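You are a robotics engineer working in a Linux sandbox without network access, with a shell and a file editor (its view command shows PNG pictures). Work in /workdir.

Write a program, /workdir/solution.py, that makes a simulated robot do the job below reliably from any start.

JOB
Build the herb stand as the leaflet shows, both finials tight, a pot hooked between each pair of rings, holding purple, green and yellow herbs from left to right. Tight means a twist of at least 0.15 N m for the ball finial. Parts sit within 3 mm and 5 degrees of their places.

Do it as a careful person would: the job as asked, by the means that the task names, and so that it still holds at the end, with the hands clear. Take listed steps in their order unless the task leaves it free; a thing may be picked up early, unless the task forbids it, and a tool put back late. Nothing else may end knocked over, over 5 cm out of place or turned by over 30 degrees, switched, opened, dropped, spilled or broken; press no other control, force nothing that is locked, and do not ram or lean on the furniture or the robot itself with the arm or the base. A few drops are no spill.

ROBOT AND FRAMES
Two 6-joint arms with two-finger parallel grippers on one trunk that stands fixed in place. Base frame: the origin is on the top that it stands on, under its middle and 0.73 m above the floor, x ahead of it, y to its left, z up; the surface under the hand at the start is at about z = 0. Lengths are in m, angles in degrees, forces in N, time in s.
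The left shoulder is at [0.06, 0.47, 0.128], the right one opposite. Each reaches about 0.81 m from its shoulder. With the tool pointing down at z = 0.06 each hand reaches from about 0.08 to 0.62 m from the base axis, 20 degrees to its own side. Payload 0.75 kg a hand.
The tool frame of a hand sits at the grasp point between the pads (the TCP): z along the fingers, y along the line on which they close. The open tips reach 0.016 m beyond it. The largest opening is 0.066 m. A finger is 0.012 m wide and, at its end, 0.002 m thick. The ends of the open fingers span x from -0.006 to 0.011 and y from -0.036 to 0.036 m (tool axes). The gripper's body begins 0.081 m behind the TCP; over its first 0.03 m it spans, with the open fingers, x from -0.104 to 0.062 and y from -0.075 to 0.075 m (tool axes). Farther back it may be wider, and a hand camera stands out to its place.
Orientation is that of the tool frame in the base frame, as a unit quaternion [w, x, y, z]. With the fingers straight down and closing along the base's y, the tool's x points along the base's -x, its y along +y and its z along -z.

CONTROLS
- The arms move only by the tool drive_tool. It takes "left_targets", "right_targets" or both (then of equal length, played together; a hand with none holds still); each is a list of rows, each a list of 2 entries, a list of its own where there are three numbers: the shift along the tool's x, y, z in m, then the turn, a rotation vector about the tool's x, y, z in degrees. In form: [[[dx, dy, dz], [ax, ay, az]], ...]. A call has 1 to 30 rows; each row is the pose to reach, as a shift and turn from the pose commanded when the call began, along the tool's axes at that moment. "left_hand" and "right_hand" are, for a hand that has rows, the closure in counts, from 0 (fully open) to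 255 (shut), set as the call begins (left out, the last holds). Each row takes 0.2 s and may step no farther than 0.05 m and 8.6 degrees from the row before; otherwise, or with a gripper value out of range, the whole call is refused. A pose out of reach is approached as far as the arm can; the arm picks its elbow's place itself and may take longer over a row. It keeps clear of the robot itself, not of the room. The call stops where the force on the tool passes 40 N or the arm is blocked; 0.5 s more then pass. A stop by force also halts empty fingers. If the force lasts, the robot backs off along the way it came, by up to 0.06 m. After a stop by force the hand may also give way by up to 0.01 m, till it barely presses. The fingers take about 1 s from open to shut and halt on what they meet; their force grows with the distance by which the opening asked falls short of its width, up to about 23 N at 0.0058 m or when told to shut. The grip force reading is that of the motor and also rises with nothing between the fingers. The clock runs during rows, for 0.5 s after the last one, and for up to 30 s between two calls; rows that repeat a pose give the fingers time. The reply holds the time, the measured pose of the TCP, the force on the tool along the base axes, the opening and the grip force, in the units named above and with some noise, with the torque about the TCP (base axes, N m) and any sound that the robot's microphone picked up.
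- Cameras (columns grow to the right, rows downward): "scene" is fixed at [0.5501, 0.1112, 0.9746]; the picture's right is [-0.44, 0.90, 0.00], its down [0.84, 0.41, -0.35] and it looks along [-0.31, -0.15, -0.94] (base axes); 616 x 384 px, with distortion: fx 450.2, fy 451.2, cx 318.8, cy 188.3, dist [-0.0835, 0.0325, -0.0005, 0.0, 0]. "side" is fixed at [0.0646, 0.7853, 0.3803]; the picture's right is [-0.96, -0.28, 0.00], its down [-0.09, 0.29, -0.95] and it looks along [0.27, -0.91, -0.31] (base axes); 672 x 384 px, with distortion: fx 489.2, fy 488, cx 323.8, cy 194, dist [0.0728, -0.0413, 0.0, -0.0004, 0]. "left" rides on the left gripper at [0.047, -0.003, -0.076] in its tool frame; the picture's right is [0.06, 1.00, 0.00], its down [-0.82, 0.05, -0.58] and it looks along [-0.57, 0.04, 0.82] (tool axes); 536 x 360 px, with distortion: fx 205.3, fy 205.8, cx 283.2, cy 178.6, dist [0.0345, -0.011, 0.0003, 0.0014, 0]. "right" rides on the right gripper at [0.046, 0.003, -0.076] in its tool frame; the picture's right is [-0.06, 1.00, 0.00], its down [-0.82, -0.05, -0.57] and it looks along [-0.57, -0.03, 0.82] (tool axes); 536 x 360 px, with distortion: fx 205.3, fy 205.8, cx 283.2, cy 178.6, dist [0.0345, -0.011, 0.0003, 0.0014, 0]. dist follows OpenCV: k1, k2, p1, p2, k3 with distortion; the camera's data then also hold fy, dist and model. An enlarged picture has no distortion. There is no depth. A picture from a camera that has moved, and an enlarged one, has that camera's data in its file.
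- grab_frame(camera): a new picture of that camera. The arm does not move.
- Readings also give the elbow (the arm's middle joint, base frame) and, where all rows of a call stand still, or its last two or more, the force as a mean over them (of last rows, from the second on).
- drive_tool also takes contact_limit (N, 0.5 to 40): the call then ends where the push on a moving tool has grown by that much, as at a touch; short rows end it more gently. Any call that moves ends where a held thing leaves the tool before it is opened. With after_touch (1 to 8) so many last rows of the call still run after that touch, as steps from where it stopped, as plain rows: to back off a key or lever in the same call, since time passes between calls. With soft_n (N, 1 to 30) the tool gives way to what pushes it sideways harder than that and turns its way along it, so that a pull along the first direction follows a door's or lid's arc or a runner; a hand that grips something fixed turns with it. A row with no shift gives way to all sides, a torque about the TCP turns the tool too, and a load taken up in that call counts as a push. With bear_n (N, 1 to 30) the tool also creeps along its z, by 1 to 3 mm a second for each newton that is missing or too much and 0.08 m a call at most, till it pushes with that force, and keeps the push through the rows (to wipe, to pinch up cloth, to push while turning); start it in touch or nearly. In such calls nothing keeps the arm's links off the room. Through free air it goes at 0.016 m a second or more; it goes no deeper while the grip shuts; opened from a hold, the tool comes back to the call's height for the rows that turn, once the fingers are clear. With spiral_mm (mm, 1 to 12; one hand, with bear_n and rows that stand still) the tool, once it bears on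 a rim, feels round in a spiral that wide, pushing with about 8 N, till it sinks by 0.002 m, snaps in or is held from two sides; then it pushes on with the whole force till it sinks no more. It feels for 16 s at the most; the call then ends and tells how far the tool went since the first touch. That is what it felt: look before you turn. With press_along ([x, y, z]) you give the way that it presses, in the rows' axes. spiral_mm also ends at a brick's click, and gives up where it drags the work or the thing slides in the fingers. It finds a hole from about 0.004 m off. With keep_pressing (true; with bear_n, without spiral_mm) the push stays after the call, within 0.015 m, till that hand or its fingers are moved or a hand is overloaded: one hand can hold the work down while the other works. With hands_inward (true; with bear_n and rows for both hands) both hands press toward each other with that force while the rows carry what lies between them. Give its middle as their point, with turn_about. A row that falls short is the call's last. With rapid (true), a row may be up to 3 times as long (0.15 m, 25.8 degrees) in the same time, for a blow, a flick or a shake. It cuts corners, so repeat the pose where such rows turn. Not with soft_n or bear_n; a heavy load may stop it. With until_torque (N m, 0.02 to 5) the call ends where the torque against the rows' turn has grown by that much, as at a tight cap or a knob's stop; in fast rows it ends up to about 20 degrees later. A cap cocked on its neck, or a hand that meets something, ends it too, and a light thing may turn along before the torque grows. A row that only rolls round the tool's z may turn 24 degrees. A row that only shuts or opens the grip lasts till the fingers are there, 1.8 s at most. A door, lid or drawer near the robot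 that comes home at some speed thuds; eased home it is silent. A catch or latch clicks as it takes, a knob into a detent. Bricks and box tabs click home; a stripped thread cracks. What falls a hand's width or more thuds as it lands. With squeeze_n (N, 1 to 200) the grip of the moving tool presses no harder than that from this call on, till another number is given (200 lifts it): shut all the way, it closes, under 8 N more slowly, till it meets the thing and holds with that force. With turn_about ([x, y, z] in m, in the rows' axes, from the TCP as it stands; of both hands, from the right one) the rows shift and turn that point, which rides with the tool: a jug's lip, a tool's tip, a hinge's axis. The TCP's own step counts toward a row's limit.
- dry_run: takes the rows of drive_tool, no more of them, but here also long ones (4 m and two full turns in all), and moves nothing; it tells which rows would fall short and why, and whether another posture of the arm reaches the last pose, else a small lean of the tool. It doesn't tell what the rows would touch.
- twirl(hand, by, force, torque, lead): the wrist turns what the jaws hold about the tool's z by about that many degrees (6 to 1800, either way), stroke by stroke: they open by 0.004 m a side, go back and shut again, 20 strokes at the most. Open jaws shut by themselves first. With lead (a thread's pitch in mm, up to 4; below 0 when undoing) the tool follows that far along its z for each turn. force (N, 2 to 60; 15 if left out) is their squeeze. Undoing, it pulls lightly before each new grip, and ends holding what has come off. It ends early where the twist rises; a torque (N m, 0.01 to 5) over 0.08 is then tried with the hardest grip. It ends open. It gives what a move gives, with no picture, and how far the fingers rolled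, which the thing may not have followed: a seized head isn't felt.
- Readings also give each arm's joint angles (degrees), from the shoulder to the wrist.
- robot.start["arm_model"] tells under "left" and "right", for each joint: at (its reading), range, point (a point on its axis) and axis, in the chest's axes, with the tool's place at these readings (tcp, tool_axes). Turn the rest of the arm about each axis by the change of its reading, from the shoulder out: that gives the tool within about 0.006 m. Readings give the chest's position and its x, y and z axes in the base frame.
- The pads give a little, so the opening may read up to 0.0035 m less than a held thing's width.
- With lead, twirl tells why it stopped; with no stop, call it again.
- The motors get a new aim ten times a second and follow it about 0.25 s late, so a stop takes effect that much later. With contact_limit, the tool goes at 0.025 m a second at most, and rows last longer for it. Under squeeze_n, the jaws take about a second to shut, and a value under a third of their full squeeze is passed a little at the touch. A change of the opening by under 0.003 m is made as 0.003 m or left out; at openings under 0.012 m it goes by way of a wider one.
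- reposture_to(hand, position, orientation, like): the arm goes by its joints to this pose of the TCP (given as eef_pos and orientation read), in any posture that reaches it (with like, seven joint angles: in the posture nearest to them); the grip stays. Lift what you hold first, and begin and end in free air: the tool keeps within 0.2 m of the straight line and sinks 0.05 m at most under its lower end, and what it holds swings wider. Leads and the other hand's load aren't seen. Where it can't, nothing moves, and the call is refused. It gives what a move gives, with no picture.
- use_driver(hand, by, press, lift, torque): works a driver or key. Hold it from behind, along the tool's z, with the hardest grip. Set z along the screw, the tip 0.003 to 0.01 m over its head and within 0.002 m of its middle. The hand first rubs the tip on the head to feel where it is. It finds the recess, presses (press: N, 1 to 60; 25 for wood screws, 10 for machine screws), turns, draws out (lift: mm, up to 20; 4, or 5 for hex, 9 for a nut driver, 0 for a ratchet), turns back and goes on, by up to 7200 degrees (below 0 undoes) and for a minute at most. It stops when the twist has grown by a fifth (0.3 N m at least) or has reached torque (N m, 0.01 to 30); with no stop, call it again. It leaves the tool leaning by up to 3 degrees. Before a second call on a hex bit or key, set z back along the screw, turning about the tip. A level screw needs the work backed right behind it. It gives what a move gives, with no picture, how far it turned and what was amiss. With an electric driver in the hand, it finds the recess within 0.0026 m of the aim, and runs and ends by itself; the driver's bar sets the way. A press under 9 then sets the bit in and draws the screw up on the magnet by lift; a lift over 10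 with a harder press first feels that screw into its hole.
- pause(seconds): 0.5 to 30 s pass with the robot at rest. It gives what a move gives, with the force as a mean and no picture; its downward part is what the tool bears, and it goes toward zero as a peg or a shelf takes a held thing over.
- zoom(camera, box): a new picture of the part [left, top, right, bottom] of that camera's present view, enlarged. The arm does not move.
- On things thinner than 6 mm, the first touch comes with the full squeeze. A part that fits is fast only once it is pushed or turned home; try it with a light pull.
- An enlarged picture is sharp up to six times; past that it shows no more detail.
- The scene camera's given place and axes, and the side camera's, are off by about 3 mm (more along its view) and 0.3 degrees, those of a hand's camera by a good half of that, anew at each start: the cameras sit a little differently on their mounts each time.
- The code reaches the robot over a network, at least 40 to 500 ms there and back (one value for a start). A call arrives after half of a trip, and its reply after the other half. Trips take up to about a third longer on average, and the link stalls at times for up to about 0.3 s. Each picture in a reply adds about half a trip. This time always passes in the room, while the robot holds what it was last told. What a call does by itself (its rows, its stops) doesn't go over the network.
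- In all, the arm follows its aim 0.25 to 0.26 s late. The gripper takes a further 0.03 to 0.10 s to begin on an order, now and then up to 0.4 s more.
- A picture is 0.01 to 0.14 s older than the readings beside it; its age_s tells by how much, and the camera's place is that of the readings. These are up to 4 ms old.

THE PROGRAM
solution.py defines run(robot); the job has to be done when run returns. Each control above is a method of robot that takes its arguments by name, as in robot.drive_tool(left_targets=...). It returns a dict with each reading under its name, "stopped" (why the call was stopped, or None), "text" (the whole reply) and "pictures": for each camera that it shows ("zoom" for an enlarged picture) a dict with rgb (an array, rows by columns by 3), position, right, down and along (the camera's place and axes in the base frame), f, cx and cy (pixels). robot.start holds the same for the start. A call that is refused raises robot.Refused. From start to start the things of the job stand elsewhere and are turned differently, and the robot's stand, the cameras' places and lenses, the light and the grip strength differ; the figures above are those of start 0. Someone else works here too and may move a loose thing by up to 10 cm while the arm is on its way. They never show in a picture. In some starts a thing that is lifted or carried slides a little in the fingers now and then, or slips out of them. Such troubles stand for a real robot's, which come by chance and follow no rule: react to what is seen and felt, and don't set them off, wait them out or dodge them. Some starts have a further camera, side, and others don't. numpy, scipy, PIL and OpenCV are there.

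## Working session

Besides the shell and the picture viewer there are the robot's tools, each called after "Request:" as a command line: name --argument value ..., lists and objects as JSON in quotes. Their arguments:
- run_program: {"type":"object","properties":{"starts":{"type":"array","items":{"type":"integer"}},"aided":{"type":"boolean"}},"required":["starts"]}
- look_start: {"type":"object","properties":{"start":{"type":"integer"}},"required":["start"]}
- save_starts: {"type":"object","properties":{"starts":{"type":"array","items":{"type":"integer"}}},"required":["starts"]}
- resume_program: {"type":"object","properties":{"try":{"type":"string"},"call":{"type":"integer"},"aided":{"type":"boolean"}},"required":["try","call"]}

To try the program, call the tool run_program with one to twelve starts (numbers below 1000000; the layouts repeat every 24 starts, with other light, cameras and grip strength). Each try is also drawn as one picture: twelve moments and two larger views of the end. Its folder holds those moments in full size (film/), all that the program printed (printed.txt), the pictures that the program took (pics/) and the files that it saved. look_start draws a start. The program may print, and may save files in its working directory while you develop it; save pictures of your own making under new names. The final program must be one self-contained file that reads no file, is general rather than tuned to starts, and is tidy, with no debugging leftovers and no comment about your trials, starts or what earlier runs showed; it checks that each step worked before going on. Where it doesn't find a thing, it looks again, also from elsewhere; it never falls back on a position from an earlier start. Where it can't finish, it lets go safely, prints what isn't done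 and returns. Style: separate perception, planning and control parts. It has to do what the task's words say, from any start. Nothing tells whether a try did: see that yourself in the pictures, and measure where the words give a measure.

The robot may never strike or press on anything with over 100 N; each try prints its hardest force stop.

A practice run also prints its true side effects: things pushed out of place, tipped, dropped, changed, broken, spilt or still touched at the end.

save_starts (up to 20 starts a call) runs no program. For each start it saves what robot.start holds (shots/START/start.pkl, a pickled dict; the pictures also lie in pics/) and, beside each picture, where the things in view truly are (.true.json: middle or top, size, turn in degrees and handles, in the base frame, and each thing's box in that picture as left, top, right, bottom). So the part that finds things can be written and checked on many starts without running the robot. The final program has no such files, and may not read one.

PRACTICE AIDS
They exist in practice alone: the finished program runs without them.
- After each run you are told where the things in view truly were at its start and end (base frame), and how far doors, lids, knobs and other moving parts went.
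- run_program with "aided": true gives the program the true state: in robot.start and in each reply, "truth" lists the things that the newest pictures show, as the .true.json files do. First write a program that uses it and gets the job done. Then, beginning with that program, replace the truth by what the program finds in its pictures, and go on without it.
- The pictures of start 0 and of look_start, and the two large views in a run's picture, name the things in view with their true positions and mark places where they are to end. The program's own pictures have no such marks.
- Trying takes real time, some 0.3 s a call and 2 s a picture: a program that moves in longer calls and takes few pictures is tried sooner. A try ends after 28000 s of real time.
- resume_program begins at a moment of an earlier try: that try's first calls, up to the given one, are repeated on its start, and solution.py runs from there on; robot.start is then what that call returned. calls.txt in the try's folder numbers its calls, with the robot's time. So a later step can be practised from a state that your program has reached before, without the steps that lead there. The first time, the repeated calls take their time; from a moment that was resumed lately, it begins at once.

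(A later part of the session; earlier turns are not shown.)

```bash
cd /workdir && cat src/a_basics.py src/b_solids.py src/c_kin.py
```

```text
"""Builds the herb stand of the leaflet with two arms.

Parts of this file, in order: rigid-body helpers, the shapes of the things, perception,
planning, control, and the steps of the job.
"""
import collections
import contextlib
import itertools
import math

import cv2
import numpy as np
from scipy.optimize import linprog
from scipy.spatial import ConvexHull
from scipy.spatial.transform import Rotation

# ======================================================================================
# Rigid-body helpers
# ======================================================================================

MM = 0.001
DEG = math.pi / 180
X, Y, Z = np.eye(3)
HANDS = ("left", "right")
SIDE = {"left": 1.0, "right": -1.0}
OTHER = {"left": "right", "right": "left"}
DOWN = np.diag([-1.0, 1.0, -1.0])


def unit(v):
    v = np.asarray(v, float)
    return v / np.maximum(np.linalg.norm(v, axis=-1, keepdims=True), 1e-12)


def turn(axis, degrees):
    return Rotation.from_rotvec(unit(axis) * degrees * DEG).as_matrix()


def rotvec(rotation):
    return Rotation.from_matrix(rotation).as_rotvec()


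def pose(position=(0, 0, 0), rotation=None):
    t = np.eye(4)
    t[:3, 3] = position
    if rotation is not None:
        t[:3, :3] = rotation
    return t


def inverse(t):
    return pose(-t[:3, :3].T @ t[:3, 3], t[:3, :3].T)


def apply(t, points):
    return np.asarray(points, float) @ t[:3, :3].T + t[:3, 3]


def shifted(t, shift):
    return pose(t[:3, 3] + shift, t[:3, :3])


def nudge(t, twist):
    """The pose t after a small shift and turn, both given in its own axes."""
    return t @ pose(twist[:3], Rotation.from_rotvec(twist[3:]).as_matrix())


def twist_to(a, b):
    """The twist for which nudge(a, twist) is b."""
    d = inverse(a) @ b
    return np.concatenate([d[:3, 3], rotvec(d[:3, :3])])


def apart(a, b):
    """Distance in m and angle in degrees between two poses."""
    d = twist_to(a, b)
    return float(np.linalg.norm(d[:3])), float(np.linalg.norm(d[3:]) / DEG)


def angle_between(a, b):
    return math.acos(float(np.clip(unit(a) @ unit(b), -1, 1))) / DEG


def heading(v):
    return math.atan2(v[1], v[0]) / DEG


def wrap(degrees, period=360.0):
    return (degrees + period / 2) % period - period / 2


def spread(shift_mm, turn_deg):
    """A covariance of a pose from standard deviations along and about its own axes."""
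    s = np.concatenate([np.broadcast_to(shift_mm, 3) * MM, np.broadcast_to(turn_deg, 3) * DEG])
    return np.diag(s ** 2)


def pointing_down(yaw=0.0, lean=0.0):
    """Tool axes for fingers that point down, leant toward the camera's side, then yawed."""
    return turn(Z, yaw) @ turn(Y, lean) @ DOWN

# ======================================================================================
# Shapes of the things, as unions of convex solids (mm)
# ======================================================================================

BLACK, BROWN, WHITE, PINE, STEEL, BRASS, RIM, HOLLOW, CLAY, LEAF, PAPER, PALE, UNKNOWN = range(13)


class Solid:
    """The convex hull of some points, given in mm."""

    def __init__(self, points, tone, shown=True):
        self.points, self.tone, self.shown = np.asarray(points, float) * MM, tone, shown
        hull = ConvexHull(self.points)
        keys = np.round(hull.equations * [1, 1, 1, 10], 4) + 0.0
        _, first, face = np.unique(keys, axis=0, return_index=True, return_inverse=True)
        self.planes, face = hull.equations[first], face.ravel()
        ends, faces = [], []
        for i, (corners, neighbours) in enumerate(zip(hull.simplices, hull.neighbors)):
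            for k, j in enumerate(neighbours):
                if i < j and face[i] != face[j]:
                    ends.append(np.delete(corners, k))
                    faces.append((face[i], face[j]))
        self.ends, self.faces = np.array(ends), np.array(faces)
        self.triangles = self.points[hull.simplices]
        self.low, self.high = self.points.min(0), self.points.max(0)


class Shape:
    """Solids that move as one; richness scales how many points of its outline are looked at."""

    def __init__(self, solids, richness=1):
        self.solids, self.richness = solids, richness
        self.centres = np.array([s.points.mean(0) for s in solids])
        self.radii = np.array([np.linalg.norm(s.points - c, axis=1).max() for s, c in zip(solids, self.centres)])
        self.tones = np.array([s.tone for s in solids])
        self.planes = np.concatenate([s.planes for s in solids])
        first = np.cumsum([0] + [len(s.planes) for s in solids])
        self.edge_faces = np.concatenate([s.faces + n for s, n in zip(solids, first)])
        self.edge_ends = np.concatenate([s.points[s.ends] for s in solids])
        self.edge_solid = np.concatenate([np.full(len(s.ends), k) for k, s in enumerate(solids)])
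        self.edge_shown = np.array([s.shown for s in solids])[self.edge_solid]
        self.points = np.concatenate([s.points for s in solids])
        self.low, self.high = self.points.min(0), self.points.max(0)
        self.middle = (self.low + self.high) / 2

    def skin(self, spacing):
        """Points spread over the surface, about that far apart."""
        points = []
        for a, b, c in np.concatenate([s.triangles for s in self.solids]):
            n = int(np.ptp([a, b, c], axis=0).max() / spacing * 2) + 1
            i, j = np.array([(i, j) for i in range(n + 1) for j in range(n + 1 - i)]).T / n
            points.append(a + np.outer(i, b - a) + np.outer(j, c - a))
        points = np.concatenate([self.points] + points)
        return points[np.unique(np.round(points / spacing), axis=0, return_index=True)[1]]


def box(x, y, half_x, half_y, bottom, top, bevel=0.0):
    """Corner points of a box, with its edges bevelled if so wished."""
    middle, half = np.array([x, y, (bottom + top) / 2]), np.array([half_x, half_y, (top - bottom) / 2])
    signs = np.array(list(itertools.product((-1, 1), repeat=3)))
    if not bevel:
        return middle + signs * half
    return np.concatenate([middle + signs * (half - bevel * (1 - axis)) for axis in np.eye(3)])


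def lathe(profile, axis=2, at=(0, 0, 0), sides=24):
    """Points of a turned shape; the profile lists (radius, place along the axis)."""
    a = np.arange(sides) * 2 * math.pi / sides
    rings = np.concatenate([np.c_[r * np.cos(a), r * np.sin(a), np.full(sides, float(h))] for r, h in profile])
    return np.roll(rings, axis - 2, axis=1) + at


def strip(profile, half_width):
    """Points of a profile in x and z, drawn out along y."""
    return np.array([(x, s * half_width, z) for x, z in profile for s in (1, -1)], float)


def hidden(points):
    """A solid that only blocks the view and the way."""
    return Solid(points, UNKNOWN, shown=False)


BOTH = (1, -1)
BOARD_TOP, FOOT_TOP = 8.0, 28.0
SOCKET_X, SOCKET_Y, SOCKET_TOP, SLOT_X, SLOT_TOP = 25.0, 145.0, 56.0, -40.0, 40.0
HOLDER_X, HOLDER_Y, HOLDER_TOP, PLATE_HOLDER_X, BEARER_TOP = 80.0, 225.0, 33.0, 115.0, 17.9
COLLAR_TOP, SHOULDER, STUD_TOP, EYE_HEIGHT = 69.0, 130.0, 156.0, 16.0
RINGS, POT_PLACES = (14, 74, 102), (88.0, 0.0, -88.0)
POT_RIM, HOOK_X, HOOK_UNDERSIDE, BALL_MIDDLE = 58.2, 37.5, 78.8, 23.0

TABLE = Shape([Solid(box(300, 0, 330, 545, -30, 0), PINE, shown=False)])
WALLS = Shape([hidden(box(300, s * 640, 600, 52, -30, 900)) for s in BOTH])
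PLINTHS = Shape([hidden(lathe([(56, 0), (56, 60), (40, 130)], sides=10)),
                 hidden(np.concatenate([lathe([(28, 120)], sides=8), lathe([(70, 700)], at=(-240, 0, 0), sides=8)]))]
                + [hidden(lathe(profile, at=(60, s * 470, 0), sides=10)) for s in BOTH
                   for profile in ([(112, 0), (112, 18)], [(68, 0), (68, 85), (58, 220)])]
                + [hidden(box(-60, s * 470, 70, 62, 0, 60)) for s in BOTH])
BOARD = Shape([Solid(box(-20, 0, 155, 360, BOARD_TOP - 0.3, BOARD_TOP), WHITE),
               Solid(box(PLATE_HOLDER_X, 0, 12.2, 34.9, 7, 19.9), PINE), hidden(box(PLATE_HOLDER_X, 0, 5.5, 34.95, 7, 19.95))]
              + [Solid(box(HOLDER_X, s * HOLDER_Y, 19.9, 19.9, 7, HOLDER_TOP), PINE) for s in BOTH]
              + [hidden(box(HOLDER_X, s * HOLDER_Y, 9, 9, 30, HOLDER_TOP + 0.05)) for s in BOTH]
              + [Solid(box(-124.8, s * 44, 44.8, 5, 7, BEARER_TOP), PINE) for s in BOTH], richness=2)
FOOT = Shape([Solid(box(0, 0, 60, 175, 8.2, FOOT_TOP, 2.4), BROWN)]
             + [Solid(box(*wall, FOOT_TOP - 0.3, SLOT_TOP, 0.5), BLACK) for s in BOTH
                for wall in ((SLOT_X + s * 6.6, 0, 3, 49.9), (SLOT_X, s * 46.9, 4.1, 3))]
             + [Solid(box(SOCKET_X, s * SOCKET_Y, 22, 22, 27, FOOT_TOP + 0.35), BLACK) for s in BOTH]
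             + [Solid(box(SOCKET_X, s * SOCKET_Y, 12.55, 12.55, 26, SOCKET_TOP, 0.4), BLACK) for s in BOTH], richness=3)
LEAFLET = Shape([Solid(strip([(-96.5, 2), (-94, 0), (58, 263), (55.5, 265)], 210), PAPER),
                 hidden(strip([(-85, 0), (96, 0), (48, 235)], 185))])
POST = Shape([Solid(box(0, 0, 7, 7, 0, SHOULDER - 0.5, 0.5), BLACK), Solid(box(0, 0, 10.9, 10.9, 65.5, COLLAR_TOP), BLACK),
              Solid(lathe([(3.8, 120), (3.8, STUD_TOP - 0.8), (2.8, STUD_TOP + 0.2)], sides=16), STEEL)])
PLATE = Shape([Solid(box(0, 0, 3, 43, 0, 36, 0.6), BLACK)])
SQUARE_RAIL = Shape([Solid(box(0, 0, 6, 134, -7.2, 7.2), BLACK)]
                    + [Solid(box(*wall, -7.9, 7.9), BLACK) for s, t in itertools.product(BOTH, BOTH)
                       for wall in ((t * 9.8, s * SOCKET_Y, 2.15, 11.95), (0, s * SOCKET_Y + t * 9.8, 11.95, 2.15))], richness=2)
ROUND_RAIL = Shape([Solid(lathe([(5.9, -136), (5.9, 136)], axis=1), BLACK)]
                   + [Solid(lathe([(11, -8), (11, 8)], at=(0, s * SOCKET_Y, 0)), BLACK) for s in BOTH]
                   + [Solid(lathe([(6, -2), (7.8, -0.7), (7.8, 0.7), (6, 2)], 1, (0, s * y, 0), 16), BRASS)
                      for s in BOTH for y in RINGS], richness=2)
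FINIAL = Shape([Solid(lathe([(11.2, 0), (9.1, 13)]), BLACK),
                Solid(lathe([(9.1, 13), (13.5, 18.1), (14, 27.7), (11.4, 33.3), (6.4, 36.4), (0.5, 37)]), BLACK)])
POT = Shape([Solid(lathe([(20.5, 0), (27.8, POT_RIM - 1.5)]), STEEL),
             Solid(lathe([(28.4, POT_RIM - 1.5), (28.4, POT_RIM)], sides=32), RIM),
             Solid(lathe([(25, POT_RIM - 1), (25, POT_RIM + 0.05)], sides=32), HOLLOW)]
            + [Solid(strip(profile, 9.9), STEEL) for profile in (
                [(28.1, 1.5), (30.9, 1.5), (30.9, 79), (28.1, 79)], [(28.1, 79), (31, 82.1), (44, 82.1), (46.8, 79)],
                [(46.8, 79), (44, 79), (44, 67), (46.8, 67)], [(44, 67), (46.8, 67), (49.4, 63.7), (47.2, 62.7)])])
HERB = Shape([Solid(lathe([(16.3, 0), (22.2, 47)]), CLAY),
              Solid(lathe([(21, 48), (23.7, 62), (23.7, 86), (16, 100), (3.5, 104.5)], sides=12), LEAF)])

# The gripper in tool axes; a finger is given from its pad's face.
BLADE = np.array([(7.75, 0.15, 17.1), (7.75, 1.8, 17.1), (-2.15, 0.15, 17.1), (-2.15, 1.8, 17.1), (-24.5, 6.1, -48.4),
                  (-23.5, 16.1, -48.4), (19.1, 7.5, -38.4), (19.1, 25.1, -38.4)])
KNUCKLE = np.concatenate([lathe([(11.5, 4), (11.5, 27)], 1, (21.5, 0, -56), 8), box(2, 18, 28, 10, -81, -58)])
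FINGERS = {s: Shape([Solid(BLADE * [1, s, 1], BLACK), hidden(KNUCKLE * [1, s, 1])]) for s in BOTH}
PALM = Shape([hidden(box(0, 0, 36, 72, -100, -81)), hidden(box(0, 0, 30, 32, -215, -100)),
              hidden(strip([(-104, -120), (-88, -96), (-30, -125), (-30, -155), (-70, -150)], 26)),
              hidden(strip([(64, -76), (34, -96), (30, -125), (66, -100)], 22))])
UPPER_ARM = Shape([hidden(box(0, 0, 45, 35, -20, 340))])
FOREARM = Shape([hidden(box(0, 0, 32, 38, -30, 325))])
PAD_X, FINGER_TIP, WIDEST = 2.8 * MM, 17.1 * MM, 66 * MM


class Grasp:
    """Where the tool is in a thing's axes when it holds the thing; sizes are given in mm."""

    def __init__(self, point, closing, approach, depth, width, opening, lean=0.0, cost=0.0, centred=False):
        """The pads meet at the point, which lies that deep beyond the TCP; the tool leans about the closing line."""
        axes = np.column_stack([np.cross(closing, approach), closing, approach]) @ turn(Y, lean)
        self.point = np.array([0 if centred else PAD_X, 0, depth * MM])
        self.tool = pose(np.array(point) * MM - axes @ self.point, axes)
        self.width, self.opening, self.cost = width * MM, opening * MM, cost

    def catches(self, gap):
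        """Whether shut fingers at this gap have the thing between them."""
        return max(0.4 * self.width - 0.0005, self.width - 0.012) < gap < self.width + 0.006


class Kind:
    """A sort of part: its shape, the ways it rests, its symmetry, and how it may be held."""

    def __init__(self, name, shape, rests, looks, spins, grasps, keys, likenesses=()):
        """A rest is a turn from upright, and the step and range of the headings that look different.

        A look gives the hues by which the part is searched for, and the rests to which they apply.
        The likenesses are turns that leave the silhouette much the same.
        """
        self.name, self.shape, self.looks, self.grasps = name, shape, looks, grasps
        self.rests = [pose(-Z * (shape.points @ r[2]).min(), r) for r, _, _ in rests]
        self.headings = [np.arange(0, span, step) for _, step, span in rests]
        self.spins = np.array([pose(rotation=turn(Z, 360 * k / spins)) for k in range(spins)])
        self.round = spins > 4
        self.keys = np.array(keys, float) * MM
        self.likenesses = [pose(rotation=r) for r in likenesses]
        self.skin = shape.skin(7 * MM)


def leans(most, step=15):
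    return range(-most, most + 1, step)


def lying_on(down):
    """The turn that brings a direction in a thing's axes to point down."""
    return turn(np.cross(down, -Z), angle_between(down, -Z))


def wall_grasps():
    """Grasps of a pot's wall, one finger inside and one outside, away from the hook."""
    for around, side, lean in itertools.product(range(90, 271, 30), BOTH, leans(45)):
        if abs(lean) < 45 or abs(around - 180) != 30:
            axes = turn(Z, around) @ turn(Y, 6)
            yield Grasp(turn(Z, around) @ [24.6, 0, POT_RIM - 10], side * axes[:, 0], -axes[:, 2], 7, 3, 24, lean, abs(lean) / 30)


def bar_grasps(rolls, width, along=0):
    """Grasps of a rail's bar from sides that are rolled about its length; a deep one holds better."""
    for roll, lean, depth in itertools.product(rolls, leans(40, 10), (6, 10)):
        if depth == 10 or abs(lean) <= 20:
            cost = abs(wrap(roll, 90)) / 60 + 0.3 * (depth == 10)
            yield Grasp((0, along, 0), turn(Y, roll) @ X, turn(Y, roll) @ -Z, depth, width, 34, lean, cost)


def edge_grasps():
    """Grasps of a plate that lies flat, across its height and near one end, with just the tips of the fingers."""
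    for s, t, lean in itertools.product(BOTH, BOTH, leans(30)):
        yield Grasp((0, s * 28, 18), t * Z, X, 17.1 - (1.7 - 5 * math.sin(abs(lean) * DEG)) / math.cos(lean * DEG), 36, 52, lean, abs(lean) / 30)


UPRIGHT = np.eye(3)
EYES = [(0, s * SOCKET_Y, 0) for s in BOTH]
DARK, SHINY = {BLACK: "dark"}, {STEEL: "shiny", RIM: "shiny", HOLLOW: "shiny"}
FOOT_KIND = Kind("foot", FOOT, [(UPRIGHT, 6, 180)], [({BROWN: "brown"}, [0])], 1, [], [(0, 0, 0)])
POSTS = Kind("post", POST, [(UPRIGHT, 45, 90), (turn(Y, 85.5), 6, 360), (turn(Y, 93.2), 6, 360)], [(DARK, [0, 1, 2])], 4,
             [Grasp((0, 0, 95), Y, -Z, 6, 14, 36, a, max(0, -a) / 30) for a in leans(60)], box(0, 0, 7, 7, 0, 0)[::2])
PLATES = Kind("name plate", PLATE, [(UPRIGHT, 10, 180), (turn(Y, 90), 10, 180)], [(DARK, [1])], 2,
              [Grasp((0, 0, 28), X, -Z, 9, 6, 28, a) for a in leans(45)] + list(edge_grasps()), [(0, s * 43, 0) for s in BOTH])
SQUARE_RAILS = Kind("square rail", SQUARE_RAIL, [(UPRIGHT, 2, 180)], [(DARK, [0])], 2,
                    [*bar_grasps([0], 12), *(g for s in BOTH for g in bar_grasps((90, -90), 16, s * 28))], EYES,
                    [UPRIGHT, turn(Y, 90)])
ROUND_RAILS = Kind("round rail", ROUND_RAIL, [(UPRIGHT, 2, 180)], [({BLACK: "dark", BRASS: "brass"}, [0])], 2,
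                   [*bar_grasps(leans(24, 12), 12), *(g for s in BOTH for g in bar_grasps((60, 85, -60, -85), 12, s * 28))], EYES,
                   [turn(Y, roll) for roll in range(-80, 81, 20)])
FINIALS = Kind("finial", FINIAL, [(UPRIGHT, 360, 360), (turn(Y, 87), 30, 360)], [(DARK, [0, 1])], 24,
               [Grasp((0, 0, BALL_MIDDLE), Y, -Z, 8, 27.5, 44, a, centred=True) for a in leans(90)]
               + [Grasp((0, 0, 18.5), s * Z, X, 9, 37, 54, cost=0.5) for s in BOTH], [(0, 0, 0)])
POTS = Kind("pot", POT, [(UPRIGHT, 360, 360)] + [(lying_on(down), 30, 360) for down in ((36, 92, -14), (36, -92, -14), (96, 0, -28))],
            [({HOLLOW: "grey"}, [0]), (SHINY, [0]), (SHINY, [1, 2, 3])], 1,
            list(wall_grasps()), [(HOOK_X, s * 10, 65) for s in BOTH], [turn(Z, a) for a in range(0, 360, 20)])
HERBS = Kind("herb", HERB, [(UPRIGHT, 360, 360), (turn(Y, 86), 20, 360)], [({CLAY: "dark", LEAF: "leaf"}, [0, 1])], 24,
             [Grasp((0, 0, 74), Y, -Z, 6, 43, 64, a, 1.0 if 0 < a < 60 else 0.0) for a in leans(90)], [(0, 0, 0)])
RAILS = (SQUARE_RAILS, ROUND_RAILS)
# ======================================================================================
# The model of the arms and of the workplace
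# ======================================================================================

def about_z(a):
    c, s, o = np.cos(a), np.sin(a), np.zeros_like(a)
    return np.stack([c, -s, o, s, c, o, o, o, o + 1], -1).reshape(np.shape(a) + (3, 3))


def about_y(a):
    c, s, o = np.cos(a), np.sin(a), np.zeros_like(a)
    return np.stack([c, o, s, o, o + 1, o, -s, o, c], -1).reshape(np.shape(a) + (3, 3))


class Kinematics:
    """One arm: waist, shoulder, elbow and a spherical wrist. Joint angles are in degrees."""

    USED = [0, 1, 3, 4, 5, 6]

    def __init__(self, model, chest):
        points = np.array(model["point"], float)
        upper = points[3] - points[1]
        self.shoulder = points[1] + np.array(chest, float)
        self.sense = float(np.sign(model["axis"][0][2]))
        self.upper = float(np.linalg.norm(upper))
        self.fore = float(np.linalg.norm(points[5] - points[3]))
        self.hand = float(np.linalg.norm(np.array(model["tcp"]) - points[5]))
        outward = about_z(self.sense * model["at"][0] * DEG) @ X
        self.crook = math.atan2(upper @ outward, upper[2]) - model["at"][1] * DEG
        self.limits = np.array(model["range"], float)[self.USED]
        self.limits[2, 0] = self.crook / DEG + 10

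    def links(self, q):
        """Elbow, wrist and tool pose for joint angles (one set or many)."""
        q = np.asarray(q, float) * DEG
        waist = about_z(self.sense * q[..., 0])
        elbow = self.shoulder + self.upper * (waist @ about_y(q[..., 1] + self.crook))[..., 2]
        forearm = waist @ about_y(q[..., 1] + q[..., 2])
        wrist = elbow + self.fore * forearm[..., 2]
        axes = forearm @ about_z(self.sense * q[..., 3]) @ about_y(q[..., 4]) @ about_z(self.sense * q[..., 5])
        tool = np.zeros(q.shape[:-1] + (4, 4))
        tool[..., :3, :3], tool[..., :3, 3], tool[..., 3, 3] = axes, wrist + self.hand * axes[..., 2], 1
        return elbow, wrist, tool

    def forward(self, q):
        return self.links(q)[2]

    def solve(self, tool):
        """Joint angles for tool poses, elbow up and wrist not flipped; see slack for whether they hold."""
        axes = tool[..., :3, :3]
        to = tool[..., :3, 3] - self.hand * axes[..., 2] - self.shoulder
        azimuth = np.arctan2(to[..., 1], to[..., 0])
        span = np.linalg.norm(to, axis=-1)
        bend = np.arccos(np.clip((span ** 2 - self.upper ** 2 - self.fore ** 2) / (2 * self.upper * self.fore), -1, 1))
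        lean = np.arccos(to[..., 2] / span) - np.arctan2(self.fore * np.sin(bend), self.upper + self.fore * np.cos(bend))
        w = np.swapaxes(about_z(azimuth) @ about_y(lean + bend), -1, -2) @ axes
        roll, pitch = np.arctan2(w[..., 1, 2], w[..., 0, 2]), np.arccos(np.clip(w[..., 2, 2], -1, 1))
        spin = np.arctan2(w[..., 2, 1], -w[..., 2, 0])
        return np.stack([self.sense * azimuth, lean - self.crook, bend + self.crook,
                         self.sense * roll, pitch, self.sense * spin], -1) / DEG

    def slack(self, q):
        """Degrees left to the nearest joint limit or to the straight wrist; below zero if past it."""
        room = np.minimum(q - self.limits[:, 0], self.limits[:, 1] - q).min(-1)
        return np.minimum(room, np.minimum(q[..., 4] - 15, 110 - np.abs(q[..., 3])))
```

```bash
cd /workdir && cat src/d_world.py src/h_ctrl.py
```

```text
class Node:
    """A pose to be estimated: a hand, a camera or a thing, perhaps riding on another."""

    margin = 0.0

    def __init__(self, local, cov=None, parent=None, shape=None):
        self.local, self.cov, self.parent, self.shape = local.copy(), cov, parent, shape

    @property
    def world(self):
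        return self.local if self.parent is None else self.parent.world @ self.local

    def put(self, world):
        self.local = world if self.parent is None else inverse(self.parent.world) @ world

    def chain(self):
        return [self] + (self.parent.chain() if self.parent else [])

    def doubt(self, frame, shift_mm, turn_deg):
        """Sets the uncertainty, given along and about the axes of some frame in the world."""
        t = inverse(self.world) @ frame
        carry = np.block([[t[:3, :3], np.cross(t[:3, 3], t[:3, :3].T).T], [np.zeros((3, 3)), t[:3, :3]]])
        self.cov = carry @ spread(shift_mm, turn_deg) @ carry.T


class Part(Node):
    """A part of the kit. It rides on a hand while it is held, and on the foot once it is fitted."""

    def __init__(self, kind, local):
        super().__init__(local, shape=kind.shape)
        self.kind, self.tight = kind, False
        self.colour = self.bloom = self.grasp = self.spotter = None

    @property
    def name(self):
        return f"{self.colour} {self.kind.name}" if self.colour else self.kind.name

    @property
    def middle(self):
        return apply(self.world, self.shape.middle)

    @property
    def upright(self):
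        return self.world[2, 2] > 0.9

    def corners(self, margin=0.012):
        """The corners of a box round the part, in the world."""
        half = (self.shape.high - self.shape.low) / 2 + margin
        return apply(self.world, self.shape.middle + half * box(0, 0, 1, 1, -1, 1))

    def ride_on(self, parent):
        world, self.parent = self.world, parent
        self.put(world)

    def doubt_in_hand(self, scale=1.0):
        """Uncertainty of a held thing: it may have slid and turned between the pads."""
        loose = 0.7 if self.kind in (POSTS, PLATES, *RAILS) else 2.0
        self.doubt(self.parent.world @ pose(self.grasp.point), np.array([1.5, 0.5 * loose, 1.5]) * scale, np.array([loose, 3, loose]) * scale)
        if self.kind is ROUND_RAILS:
            self.cov[4, 4] += (3 * DEG * scale) ** 2
        if self.kind.round:
            self.cov[5] = self.cov[:, 5] = 0

    def doubt_on_floor(self, shift_mm, turn_deg, rocking=1.0):
        """Uncertainty of a thing at rest: it may have slid and turned, but hardly risen or tipped."""
        self.doubt(pose(self.middle), (shift_mm, shift_mm, 0.3 * rocking), (0.3 * rocking, 0.3 * rocking, turn_deg))
        if self.kind is ROUND_RAILS:
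            self.cov[4, 4] += (6 * DEG) ** 2
        if self.kind.round:
            self.cov[5] = self.cov[:, 5] = 0


def camera_pose(picture):
    u, _, vt = np.linalg.svd(np.column_stack([picture["right"], picture["down"], picture["along"]]))
    return pose(picture["position"], u @ vt)


def tool_pose(reply, hand):
    w, x, y, z = reply[f"{hand}_orientation"]
    return pose(reply[f"{hand}_eef_pos"], Rotation.from_quat([x, y, z, w]).as_matrix())


class Limb:
    """Where an arm truly is. Its readings are corrected by errors that are learnt from its camera.

    The errors are an offset for each joint, a shift of the base, a shift of the tool, and a
    small rest that holds only near the posture in which it was seen.
    """

    PRIOR = np.concatenate([[1.2, 0.6, 0.6, 3.0, 1.8, 2.2], np.array([7, 7, 2, 1, 1, 1]) * MM,
                            np.full(3, 0.8 * MM), np.full(3, 0.16 * DEG)])

    def __init__(self, name, start):
        self.name = name
        self.kin = Kinematics(start["arm_model"][name], start["chest position"])
        self.error, self.cov = np.zeros(18), np.diag(self.PRIOR ** 2)
        self.read = tool_pose(start, name)
        self.given_mount = inverse(self.read) @ camera_pose(start["pictures"][name])
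        self.mount_count = 1
        self.hand = Node(self.read, shape=PALM)
        self.camera = Node(self.given_mount, spread((1.1, 1.1, 2.5), 0.15), self.hand)
        self.fingers = {s: Node(np.eye(4), parent=self.hand, shape=FINGERS[s]) for s in BOTH}
        self.links = [Node(np.eye(4), shape=UPPER_ARM), Node(np.eye(4), shape=FOREARM)]
        for body in self.bodies:
            body.margin = 0.025
        self.held = None
        self.note(self.read, start[f"{name}_finger_gap"])

    @property
    def bodies(self):
        return [self.hand, *self.fingers.values(), *self.links]

    def note(self, read, gap=None):
        """Takes in new readings."""
        distance, angle = apart(self.read, read)
        fade = np.ones(18)
        fade[12:] = math.exp(-distance / 0.25 - angle / 50)
        self.error, self.cov = self.error * fade, self.cov * np.outer(fade, fade) + np.diag((1 - fade ** 2) * self.PRIOR ** 2)
        self.read, self.q = read, self.kin.solve(read)
        if gap is not None:
            self.gap = gap
        self._refresh()

    def note_camera(self, given):
        """Takes in the place that a picture gives for the camera, which is finer and newer than the readings."""
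        if self.mount_count < 25:
            self.mount_count += 1
            self.given_mount = nudge(self.given_mount, twist_to(self.given_mount, inverse(self.read) @ given) / self.mount_count)
        self.note(given @ inverse(self.given_mount))

    def _offset(self, error):
        return nudge(pose(error[9:12]), error[12:])

    def true_pose(self, q, error=None):
        """The true tool pose for joint readings (one set or many)."""
        error = self.error if error is None else error
        return pose(error[6:9]) @ self.kin.forward(q + error[:6]) @ self._offset(error)

    def joints_for(self, tool):
        """The joint readings at which the tool truly has this pose (one or many)."""
        return self.kin.solve(pose(-self.error[6:9]) @ tool @ inverse(self._offset(self.error))) - self.error[:6]

    def elbow_and_wrist(self, q):
        elbow, wrist, _ = self.kin.links(q + self.error[:6])
        return elbow + self.error[6:9], wrist + self.error[6:9]

    def _refresh(self):
        self.hand.local = self.true_pose(self.q)
        steps = np.diag(self.PRIOR * 1e-3)
        self.gain = np.array([twist_to(self.hand.local, self.true_pose(self.q, self.error + s)) / s.sum() for s in steps]).T
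        self.hand.cov = self.gain @ self.cov @ self.gain.T + spread(0.15, 0.03)
        for s, finger in self.fingers.items():
            finger.local = pose(Y * s * self.gap / 2)
        joints = [self.kin.shoulder + self.error[6:9], *self.elbow_and_wrist(self.q)]
        across = unit(np.cross(Z, joints[2] - joints[0]))
        for link, a, b in zip(self.links, joints, joints[1:]):
            link.local = pose(a, np.column_stack([np.cross(across, unit(b - a)), across, unit(b - a)]))

    def learn(self, seen, cov):
        """Takes in the hand's pose as fitted to a picture, with the covariance that is left."""
        self._refresh()
        weight = self.cov @ self.gain.T @ np.linalg.inv(self.hand.cov)
        self.error = self.error + weight @ twist_to(self.hand.local, seen)
        self.cov = self.cov - weight @ (self.hand.cov - cov) @ weight.T
        self.error[12:] += twist_to(self.true_pose(self.q), seen)
        self._refresh()


def cast(origin, rays, bodies):
    """Distance to, and tone of, the first thing that each ray meets."""
    best = np.full(len(rays), np.inf)
    tone = np.full(len(rays), PALE)
    for body in bodies:
        back = inverse(body.world)
        o, d = apply(back, origin), rays @ back[:3, :3].T
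        shape = body.shape
        to = shape.centres - o
        along = d @ to.T
        near = (np.sum(to * to, 1) - along ** 2 < shape.radii ** 2) & (along > -shape.radii)
        for k in np.flatnonzero(near.any(0)):
            which = np.flatnonzero(near[:, k])
            planes = shape.solids[k].planes
            slope = d[which] @ planes[:, :3].T
            slope[np.abs(slope) < 1e-12] = 1e-12
            t = -(planes[:, :3] @ o + planes[:, 3]) / slope
            enter = np.where(slope < 0, t, -np.inf).max(1)
            leave = np.where(slope > 0, t, np.inf).min(1)
            hit = (enter < leave) & (enter > 0) & (enter < best[which])
            best[which[hit]] = enter[hit]
            tone[which[hit]] = shape.solids[k].tone
    return best, tone


class World:
    """What is known to stand where. The work board, once found, anchors all other places."""

    def __init__(self, start):
        self.limbs = {hand: Limb(hand, start) for hand in HANDS}
        self.table, self.plinths = Node(np.eye(4), shape=TABLE), Node(np.eye(4), shape=PLINTHS)
        self.walls = Node(np.eye(4), shape=WALLS)
        self.board = self.foot = self.leaflet = None
        self.parts = []

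    def things(self, but=()):
        """The table and all that is on it, or in a hand."""
        known = [self.table, self.plinths, self.board, self.foot, self.leaflet] + self.parts
        return [b for b in known if b is not None and b not in but]

    def bodies(self, but=()):
        return self.things(but) + [b for limb in self.limbs.values() for b in limb.bodies]

    def of_kind(self, kind):
        return [p for p in self.parts if p.kind is kind]

    def loose(self):
        return [p for p in self.parts if p.parent is None]

    def floor(self, point, kind):
        """The height of what a thing of this kind rests on at that place."""
        if self.board is None:
            return BOARD_TOP * MM
        for body, top in ((self.foot, FOOT_TOP), (self.board, BOARD_TOP)):
            x, y, _ = at = apply(inverse(body.world), point)
            slab = body.shape.solids[0]
            if np.all(at[:2] > slab.low[:2] - 0.008) and np.all(at[:2] < slab.high[:2] + 0.008):
                on_bearers = kind in RAILS and -0.172 < x < -0.078 and abs(y) < 0.1
                return (BEARER_TOP - 1.5 if on_bearers else top) * MM
        return 0.0

    def lay(self, kind, placed, eye):
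        """The pose in which a long thing lies on what is under it, and which looks from the eye much like a given one."""
        shape, middle = kind.shape, apply(placed, kind.shape.middle)
        along = unit(placed[:3, np.argmax(shape.high - shape.low)] * [1, 1, 0])
        points = np.concatenate([np.linspace(a, b, 2 + int(np.linalg.norm(b - a) / 0.002)) for a, b in apply(placed, shape.edge_ends)])
        sky, ground = middle + Z * 50, np.inf
        below = [self.table, self.board, self.foot] + [part for part in self.loose() if part.kind in RAILS]
        for side in (X, -X, Y, -Y):
            rays = unit(points + 0.003 * side - sky)
            ground = np.minimum(ground, np.maximum(sky[2] + cast(sky, rays, below)[0] * rays[:, 2], 0))
        levers = np.c_[np.ones(len(points)), (points - middle) @ along]
        lift, pitch = linprog([1, 0], -levers, points[:, 2] - ground, bounds=[(None, None), (-0.4, 0.4)]).x
        lifted = middle + (eye - middle) * lift / (eye - middle)[2]
        return pose(lifted, turn(np.cross(along, Z), pitch / DEG)) @ pose(-middle) @ placed

# ======================================================================================
# Control: driving an arm
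# ======================================================================================

FULL_SQUEEZE = 200


class Trouble(Exception):
    """A step did not go as planned; it may be tried anew."""


class NoWay(Trouble):
    """An arm can't get to a pose."""


class Unseen(Trouble):
    """A held part can't be made out in the pictures."""


class Lost(Trouble):
    """A part is not where it was thought to be."""

    def __init__(self, part, how):
        super().__init__(f"the {part.name} {how}")
        self.part = part


class Arm:
    """Drives one arm to true poses.

    Each joint trails its aim by a sag, and by its friction times a drag that goes from -1 to 1
    with the way the joint last moved. Both are followed from the readings while the arm is free.
    """

    FRICTION = np.array([0.12, 0.65, 0.35, 0.15, 0.25, 0.25])

    def __init__(self, robot, world, planner, name):
        self.robot, self.world, self.planner, self.name = robot, world, planner, name
        self.limb = world.limbs[name]
        self.command, self.wanted, self.free = self.limb.read, self.limb.q, True
        self.sag, self.drag = np.zeros(6), np.zeros(6)
        self.reply = robot.start

    @property
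    def pose(self):
        return self.limb.hand.world

    @property
    def aim(self):
        return self.limb.kin.solve(self.command)

    @property
    def rolled(self):
        """The last joint's angle about the tool's z."""
        return self.limb.kin.sense * self.aim[5]

    @property
    def twist(self):
        """The torque that resists a roll about the tool's z."""
        return -float(np.dot(self.reply[f"{self.name}_torque"], self.pose[:3, 2]))

    def observe(self, dragged=False):
        """Splits how far the joints trail into sag and drag; the drag is known for the joints that just moved."""
        lag = self.aim - self.limb.q
        self.drag = np.where(dragged, self.drag, np.clip((lag - self.sag) / self.FRICTION, -1, 1))
        self.sag, self.wanted = lag - self.FRICTION * self.drag, self.limb.q

    def resume(self):
        """Takes up the command anew after the robot has changed it by itself."""
        self.wanted, self.free = self.limb.q, False
        self.command = self.limb.kin.forward(self.wanted + self.sag + self.FRICTION * self.drag)
        if "is now the measured one" in self.reply["text"]:
            self.command = self.limb.read

    def send(self, twists, **options):
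        """Sends twists from the commanded pose as the rows of one call; gives the reason if it was stopped."""
        rows = [[t[:3].tolist(), (t[3:] / DEG).tolist()] for t in twists]
        try:
            self.reply = self.robot.drive_tool(**{f"{self.name}_targets": rows}, **options)
        except self.robot.Refused as refusal:
            raise Trouble(f"a move of the {self.name} arm was refused: {refusal}") from refusal
        for hand, limb in self.world.limbs.items():
            limb.note(tool_pose(self.reply, hand), self.reply[f"{hand}_finger_gap"])
        self.command = nudge(self.command, twists[-1])
        if self.reply["stopped"]:
            self.resume()
        if self.limb.held is not None and self.limb.gap < self.limb.held.grasp.width * 0.4 - 0.0005:
            raise Lost(self.limb.held, f"has left the {self.name} hand")
        return self.reply["stopped"]

    def play(self, aims, **options):
        """Sends aims for the joints."""
        poses = list(self.limb.kin.forward(np.array(aims)))
        if apart(self.command, poses[0])[0] > 0.045 or apart(self.command, poses[0])[1] > 8:
            poses[:1] = line(self.command, poses[0], 0.03)
        while poses:
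            twists = [twist_to(self.command, p) for p in poses[:30]]
            twists = list(itertools.takewhile(lambda t: np.linalg.norm(t[3:]) < 150 * DEG, twists))
            poses = poses[len(twists):]
            if self.send(twists, **options):
                raise Trouble(f"the {self.name} arm was stopped: {self.reply['stopped']}")

    def run(self, path, free=True, **options):
        """Moves through joint readings; free tells that the hand touches nothing at the end."""
        if self.free:
            self.observe()
        aims, stroke = [], np.zeros(6)
        for q in path:
            step, self.wanted = q - self.wanted, q
            self.drag = np.clip(self.drag + step / 0.15, -1, 1)
            stroke = np.where(stroke * step < 0, step, stroke + step)
            aims.append(q + self.sag + self.FRICTION * self.drag)
        self.free = False
        self.play(aims, **options)
        if free:
            self.free = True
            self.observe(np.abs(stroke) > 0.5)

    def paced(self, legs, speed=0.03):
        """Rows along legs of joint readings, which slow down at the end of each leg."""
        rows = []
        for leg in legs:
            tools = self.limb.kin.forward(leg)
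            steps = [apart(a, b) for a, b in zip(tools, tools[1:])]
            marks = np.cumsum([0] + [max(distance / speed, angle / 6, 1e-6) for distance, angle in steps])
            if marks[-1] > 0.01:
                count = math.ceil(marks[-1])
                at = np.linspace(0, marks[-1], count + 1)[1:]
                at = np.r_[at[:-1], marks[-1] - np.array([0.4, 0]) * marks[-1] / count]
                rows += list(np.array([np.interp(at, marks, joint) for joint in leg.T]).T)
        return rows or [legs[-1][-1]]

    def closure(self, gap):
        return {} if gap is None else {f"{self.name}_hand": int(round(255 * (1 - min(gap / WIDEST, 1))))}

    def travel(self, goal, gap=None, but=()):
        """Goes to a pose by a way that is clear of all things."""
        way = self.planner.way_to(self.name, goal, max(gap or 0, self.limb.gap), but)
        if way is None:
            raise NoWay(f"the {self.name} arm has no clear way")
        self.run(self.paced(way), **self.closure(gap))

    @property
    def meant(self):
        """The pose that the hand would have if nothing were in its way."""
        return self.pose if self.free else self.limb.true_pose(self.wanted)

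    def slide(self, goal, speed=0.015, free=True, **options):
        """Goes straight to a pose."""
        q = self.limb.joints_for(np.concatenate([self.meant[None], line(self.meant, goal, 0.005)]))
        if self.limb.kin.slack(q[-1]) < min(-1, self.limb.kin.slack(q[0])):
            raise NoWay(f"the {self.name} arm can't reach that far")
        self.run(self.paced([q], speed), free, **options)

    def miss(self, goal, points):
        """How far points that ride with the tool are from where they would be at the goal: across, and in height."""
        off = apply(self.pose, points) - apply(goal, points)
        return np.linalg.norm(off[:, :2], axis=1).max(), np.abs(off[:, 2]).max()

    def settle(self, goal, points, tolerance, leeway=2.5 * MM):
        """Comes down on a pose again and again, so that friction always acts alike, till the points are in place."""
        for attempt in range(12):
            now, wanted = apply(self.pose, points), apply(goal, points)
            middle, gain = now.mean(0), 1.0 if attempt == 0 else 0.6
            shift = (wanted.mean(0) - middle) * [1, 1, self.miss(goal, points)[1] > leeway]
            spin = rotvec(goal[:3, :3] @ self.pose[:3, :3].T)
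            spin[:2] *= np.linalg.norm(spin[:2]) > 0.6 * DEG
            command = pose(middle + gain * shift, Rotation.from_rotvec(gain * spin).as_matrix()) @ pose(-middle) @ self.command
            self.play(self.limb.kin.solve(np.array([shifted(command, Z * 0.007 * share) for share in (1, 1, 0.5, 0.2, 0)])))
            self.free = True
            across, height = self.miss(goal, points)
            if across < tolerance * (1 + 0.1 * attempt) and height < leeway:
                break

    def sink(self, depth, speed=0.003):
        """Moves the command straight down and leaves all else as it is, so that a settled hand stays true."""
        if self.free:
            self.observe()
        self.wanted, self.free = self.limb.joints_for(shifted(self.meant, -Z * depth)), False
        shares = np.linspace(0, 1, math.ceil(abs(depth) / speed) + 1)[1:]
        self.play(self.limb.kin.solve(np.array([shifted(self.command, -Z * depth * share) for share in shares])))

    def roll(self, degrees, step=20, **options):
        """Turns the last joint alone, about the tool's z; tells whether something stopped it."""
        shares = np.linspace(0, 1, math.ceil(abs(degrees) / step + 0.001) + 1)[1:]
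        stopped = self.send(np.outer(shares, np.r_[0, 0, 0, Z * degrees * DEG]), **options)
        self.wanted = np.r_[self.wanted[:5], self.limb.q[5]]
        return bool(stopped)

    def grip(self, gap, **options):
        """Opens or shuts the fingers where the hand is."""
        self.play([self.aim] * 5, **self.closure(gap), **options)
```

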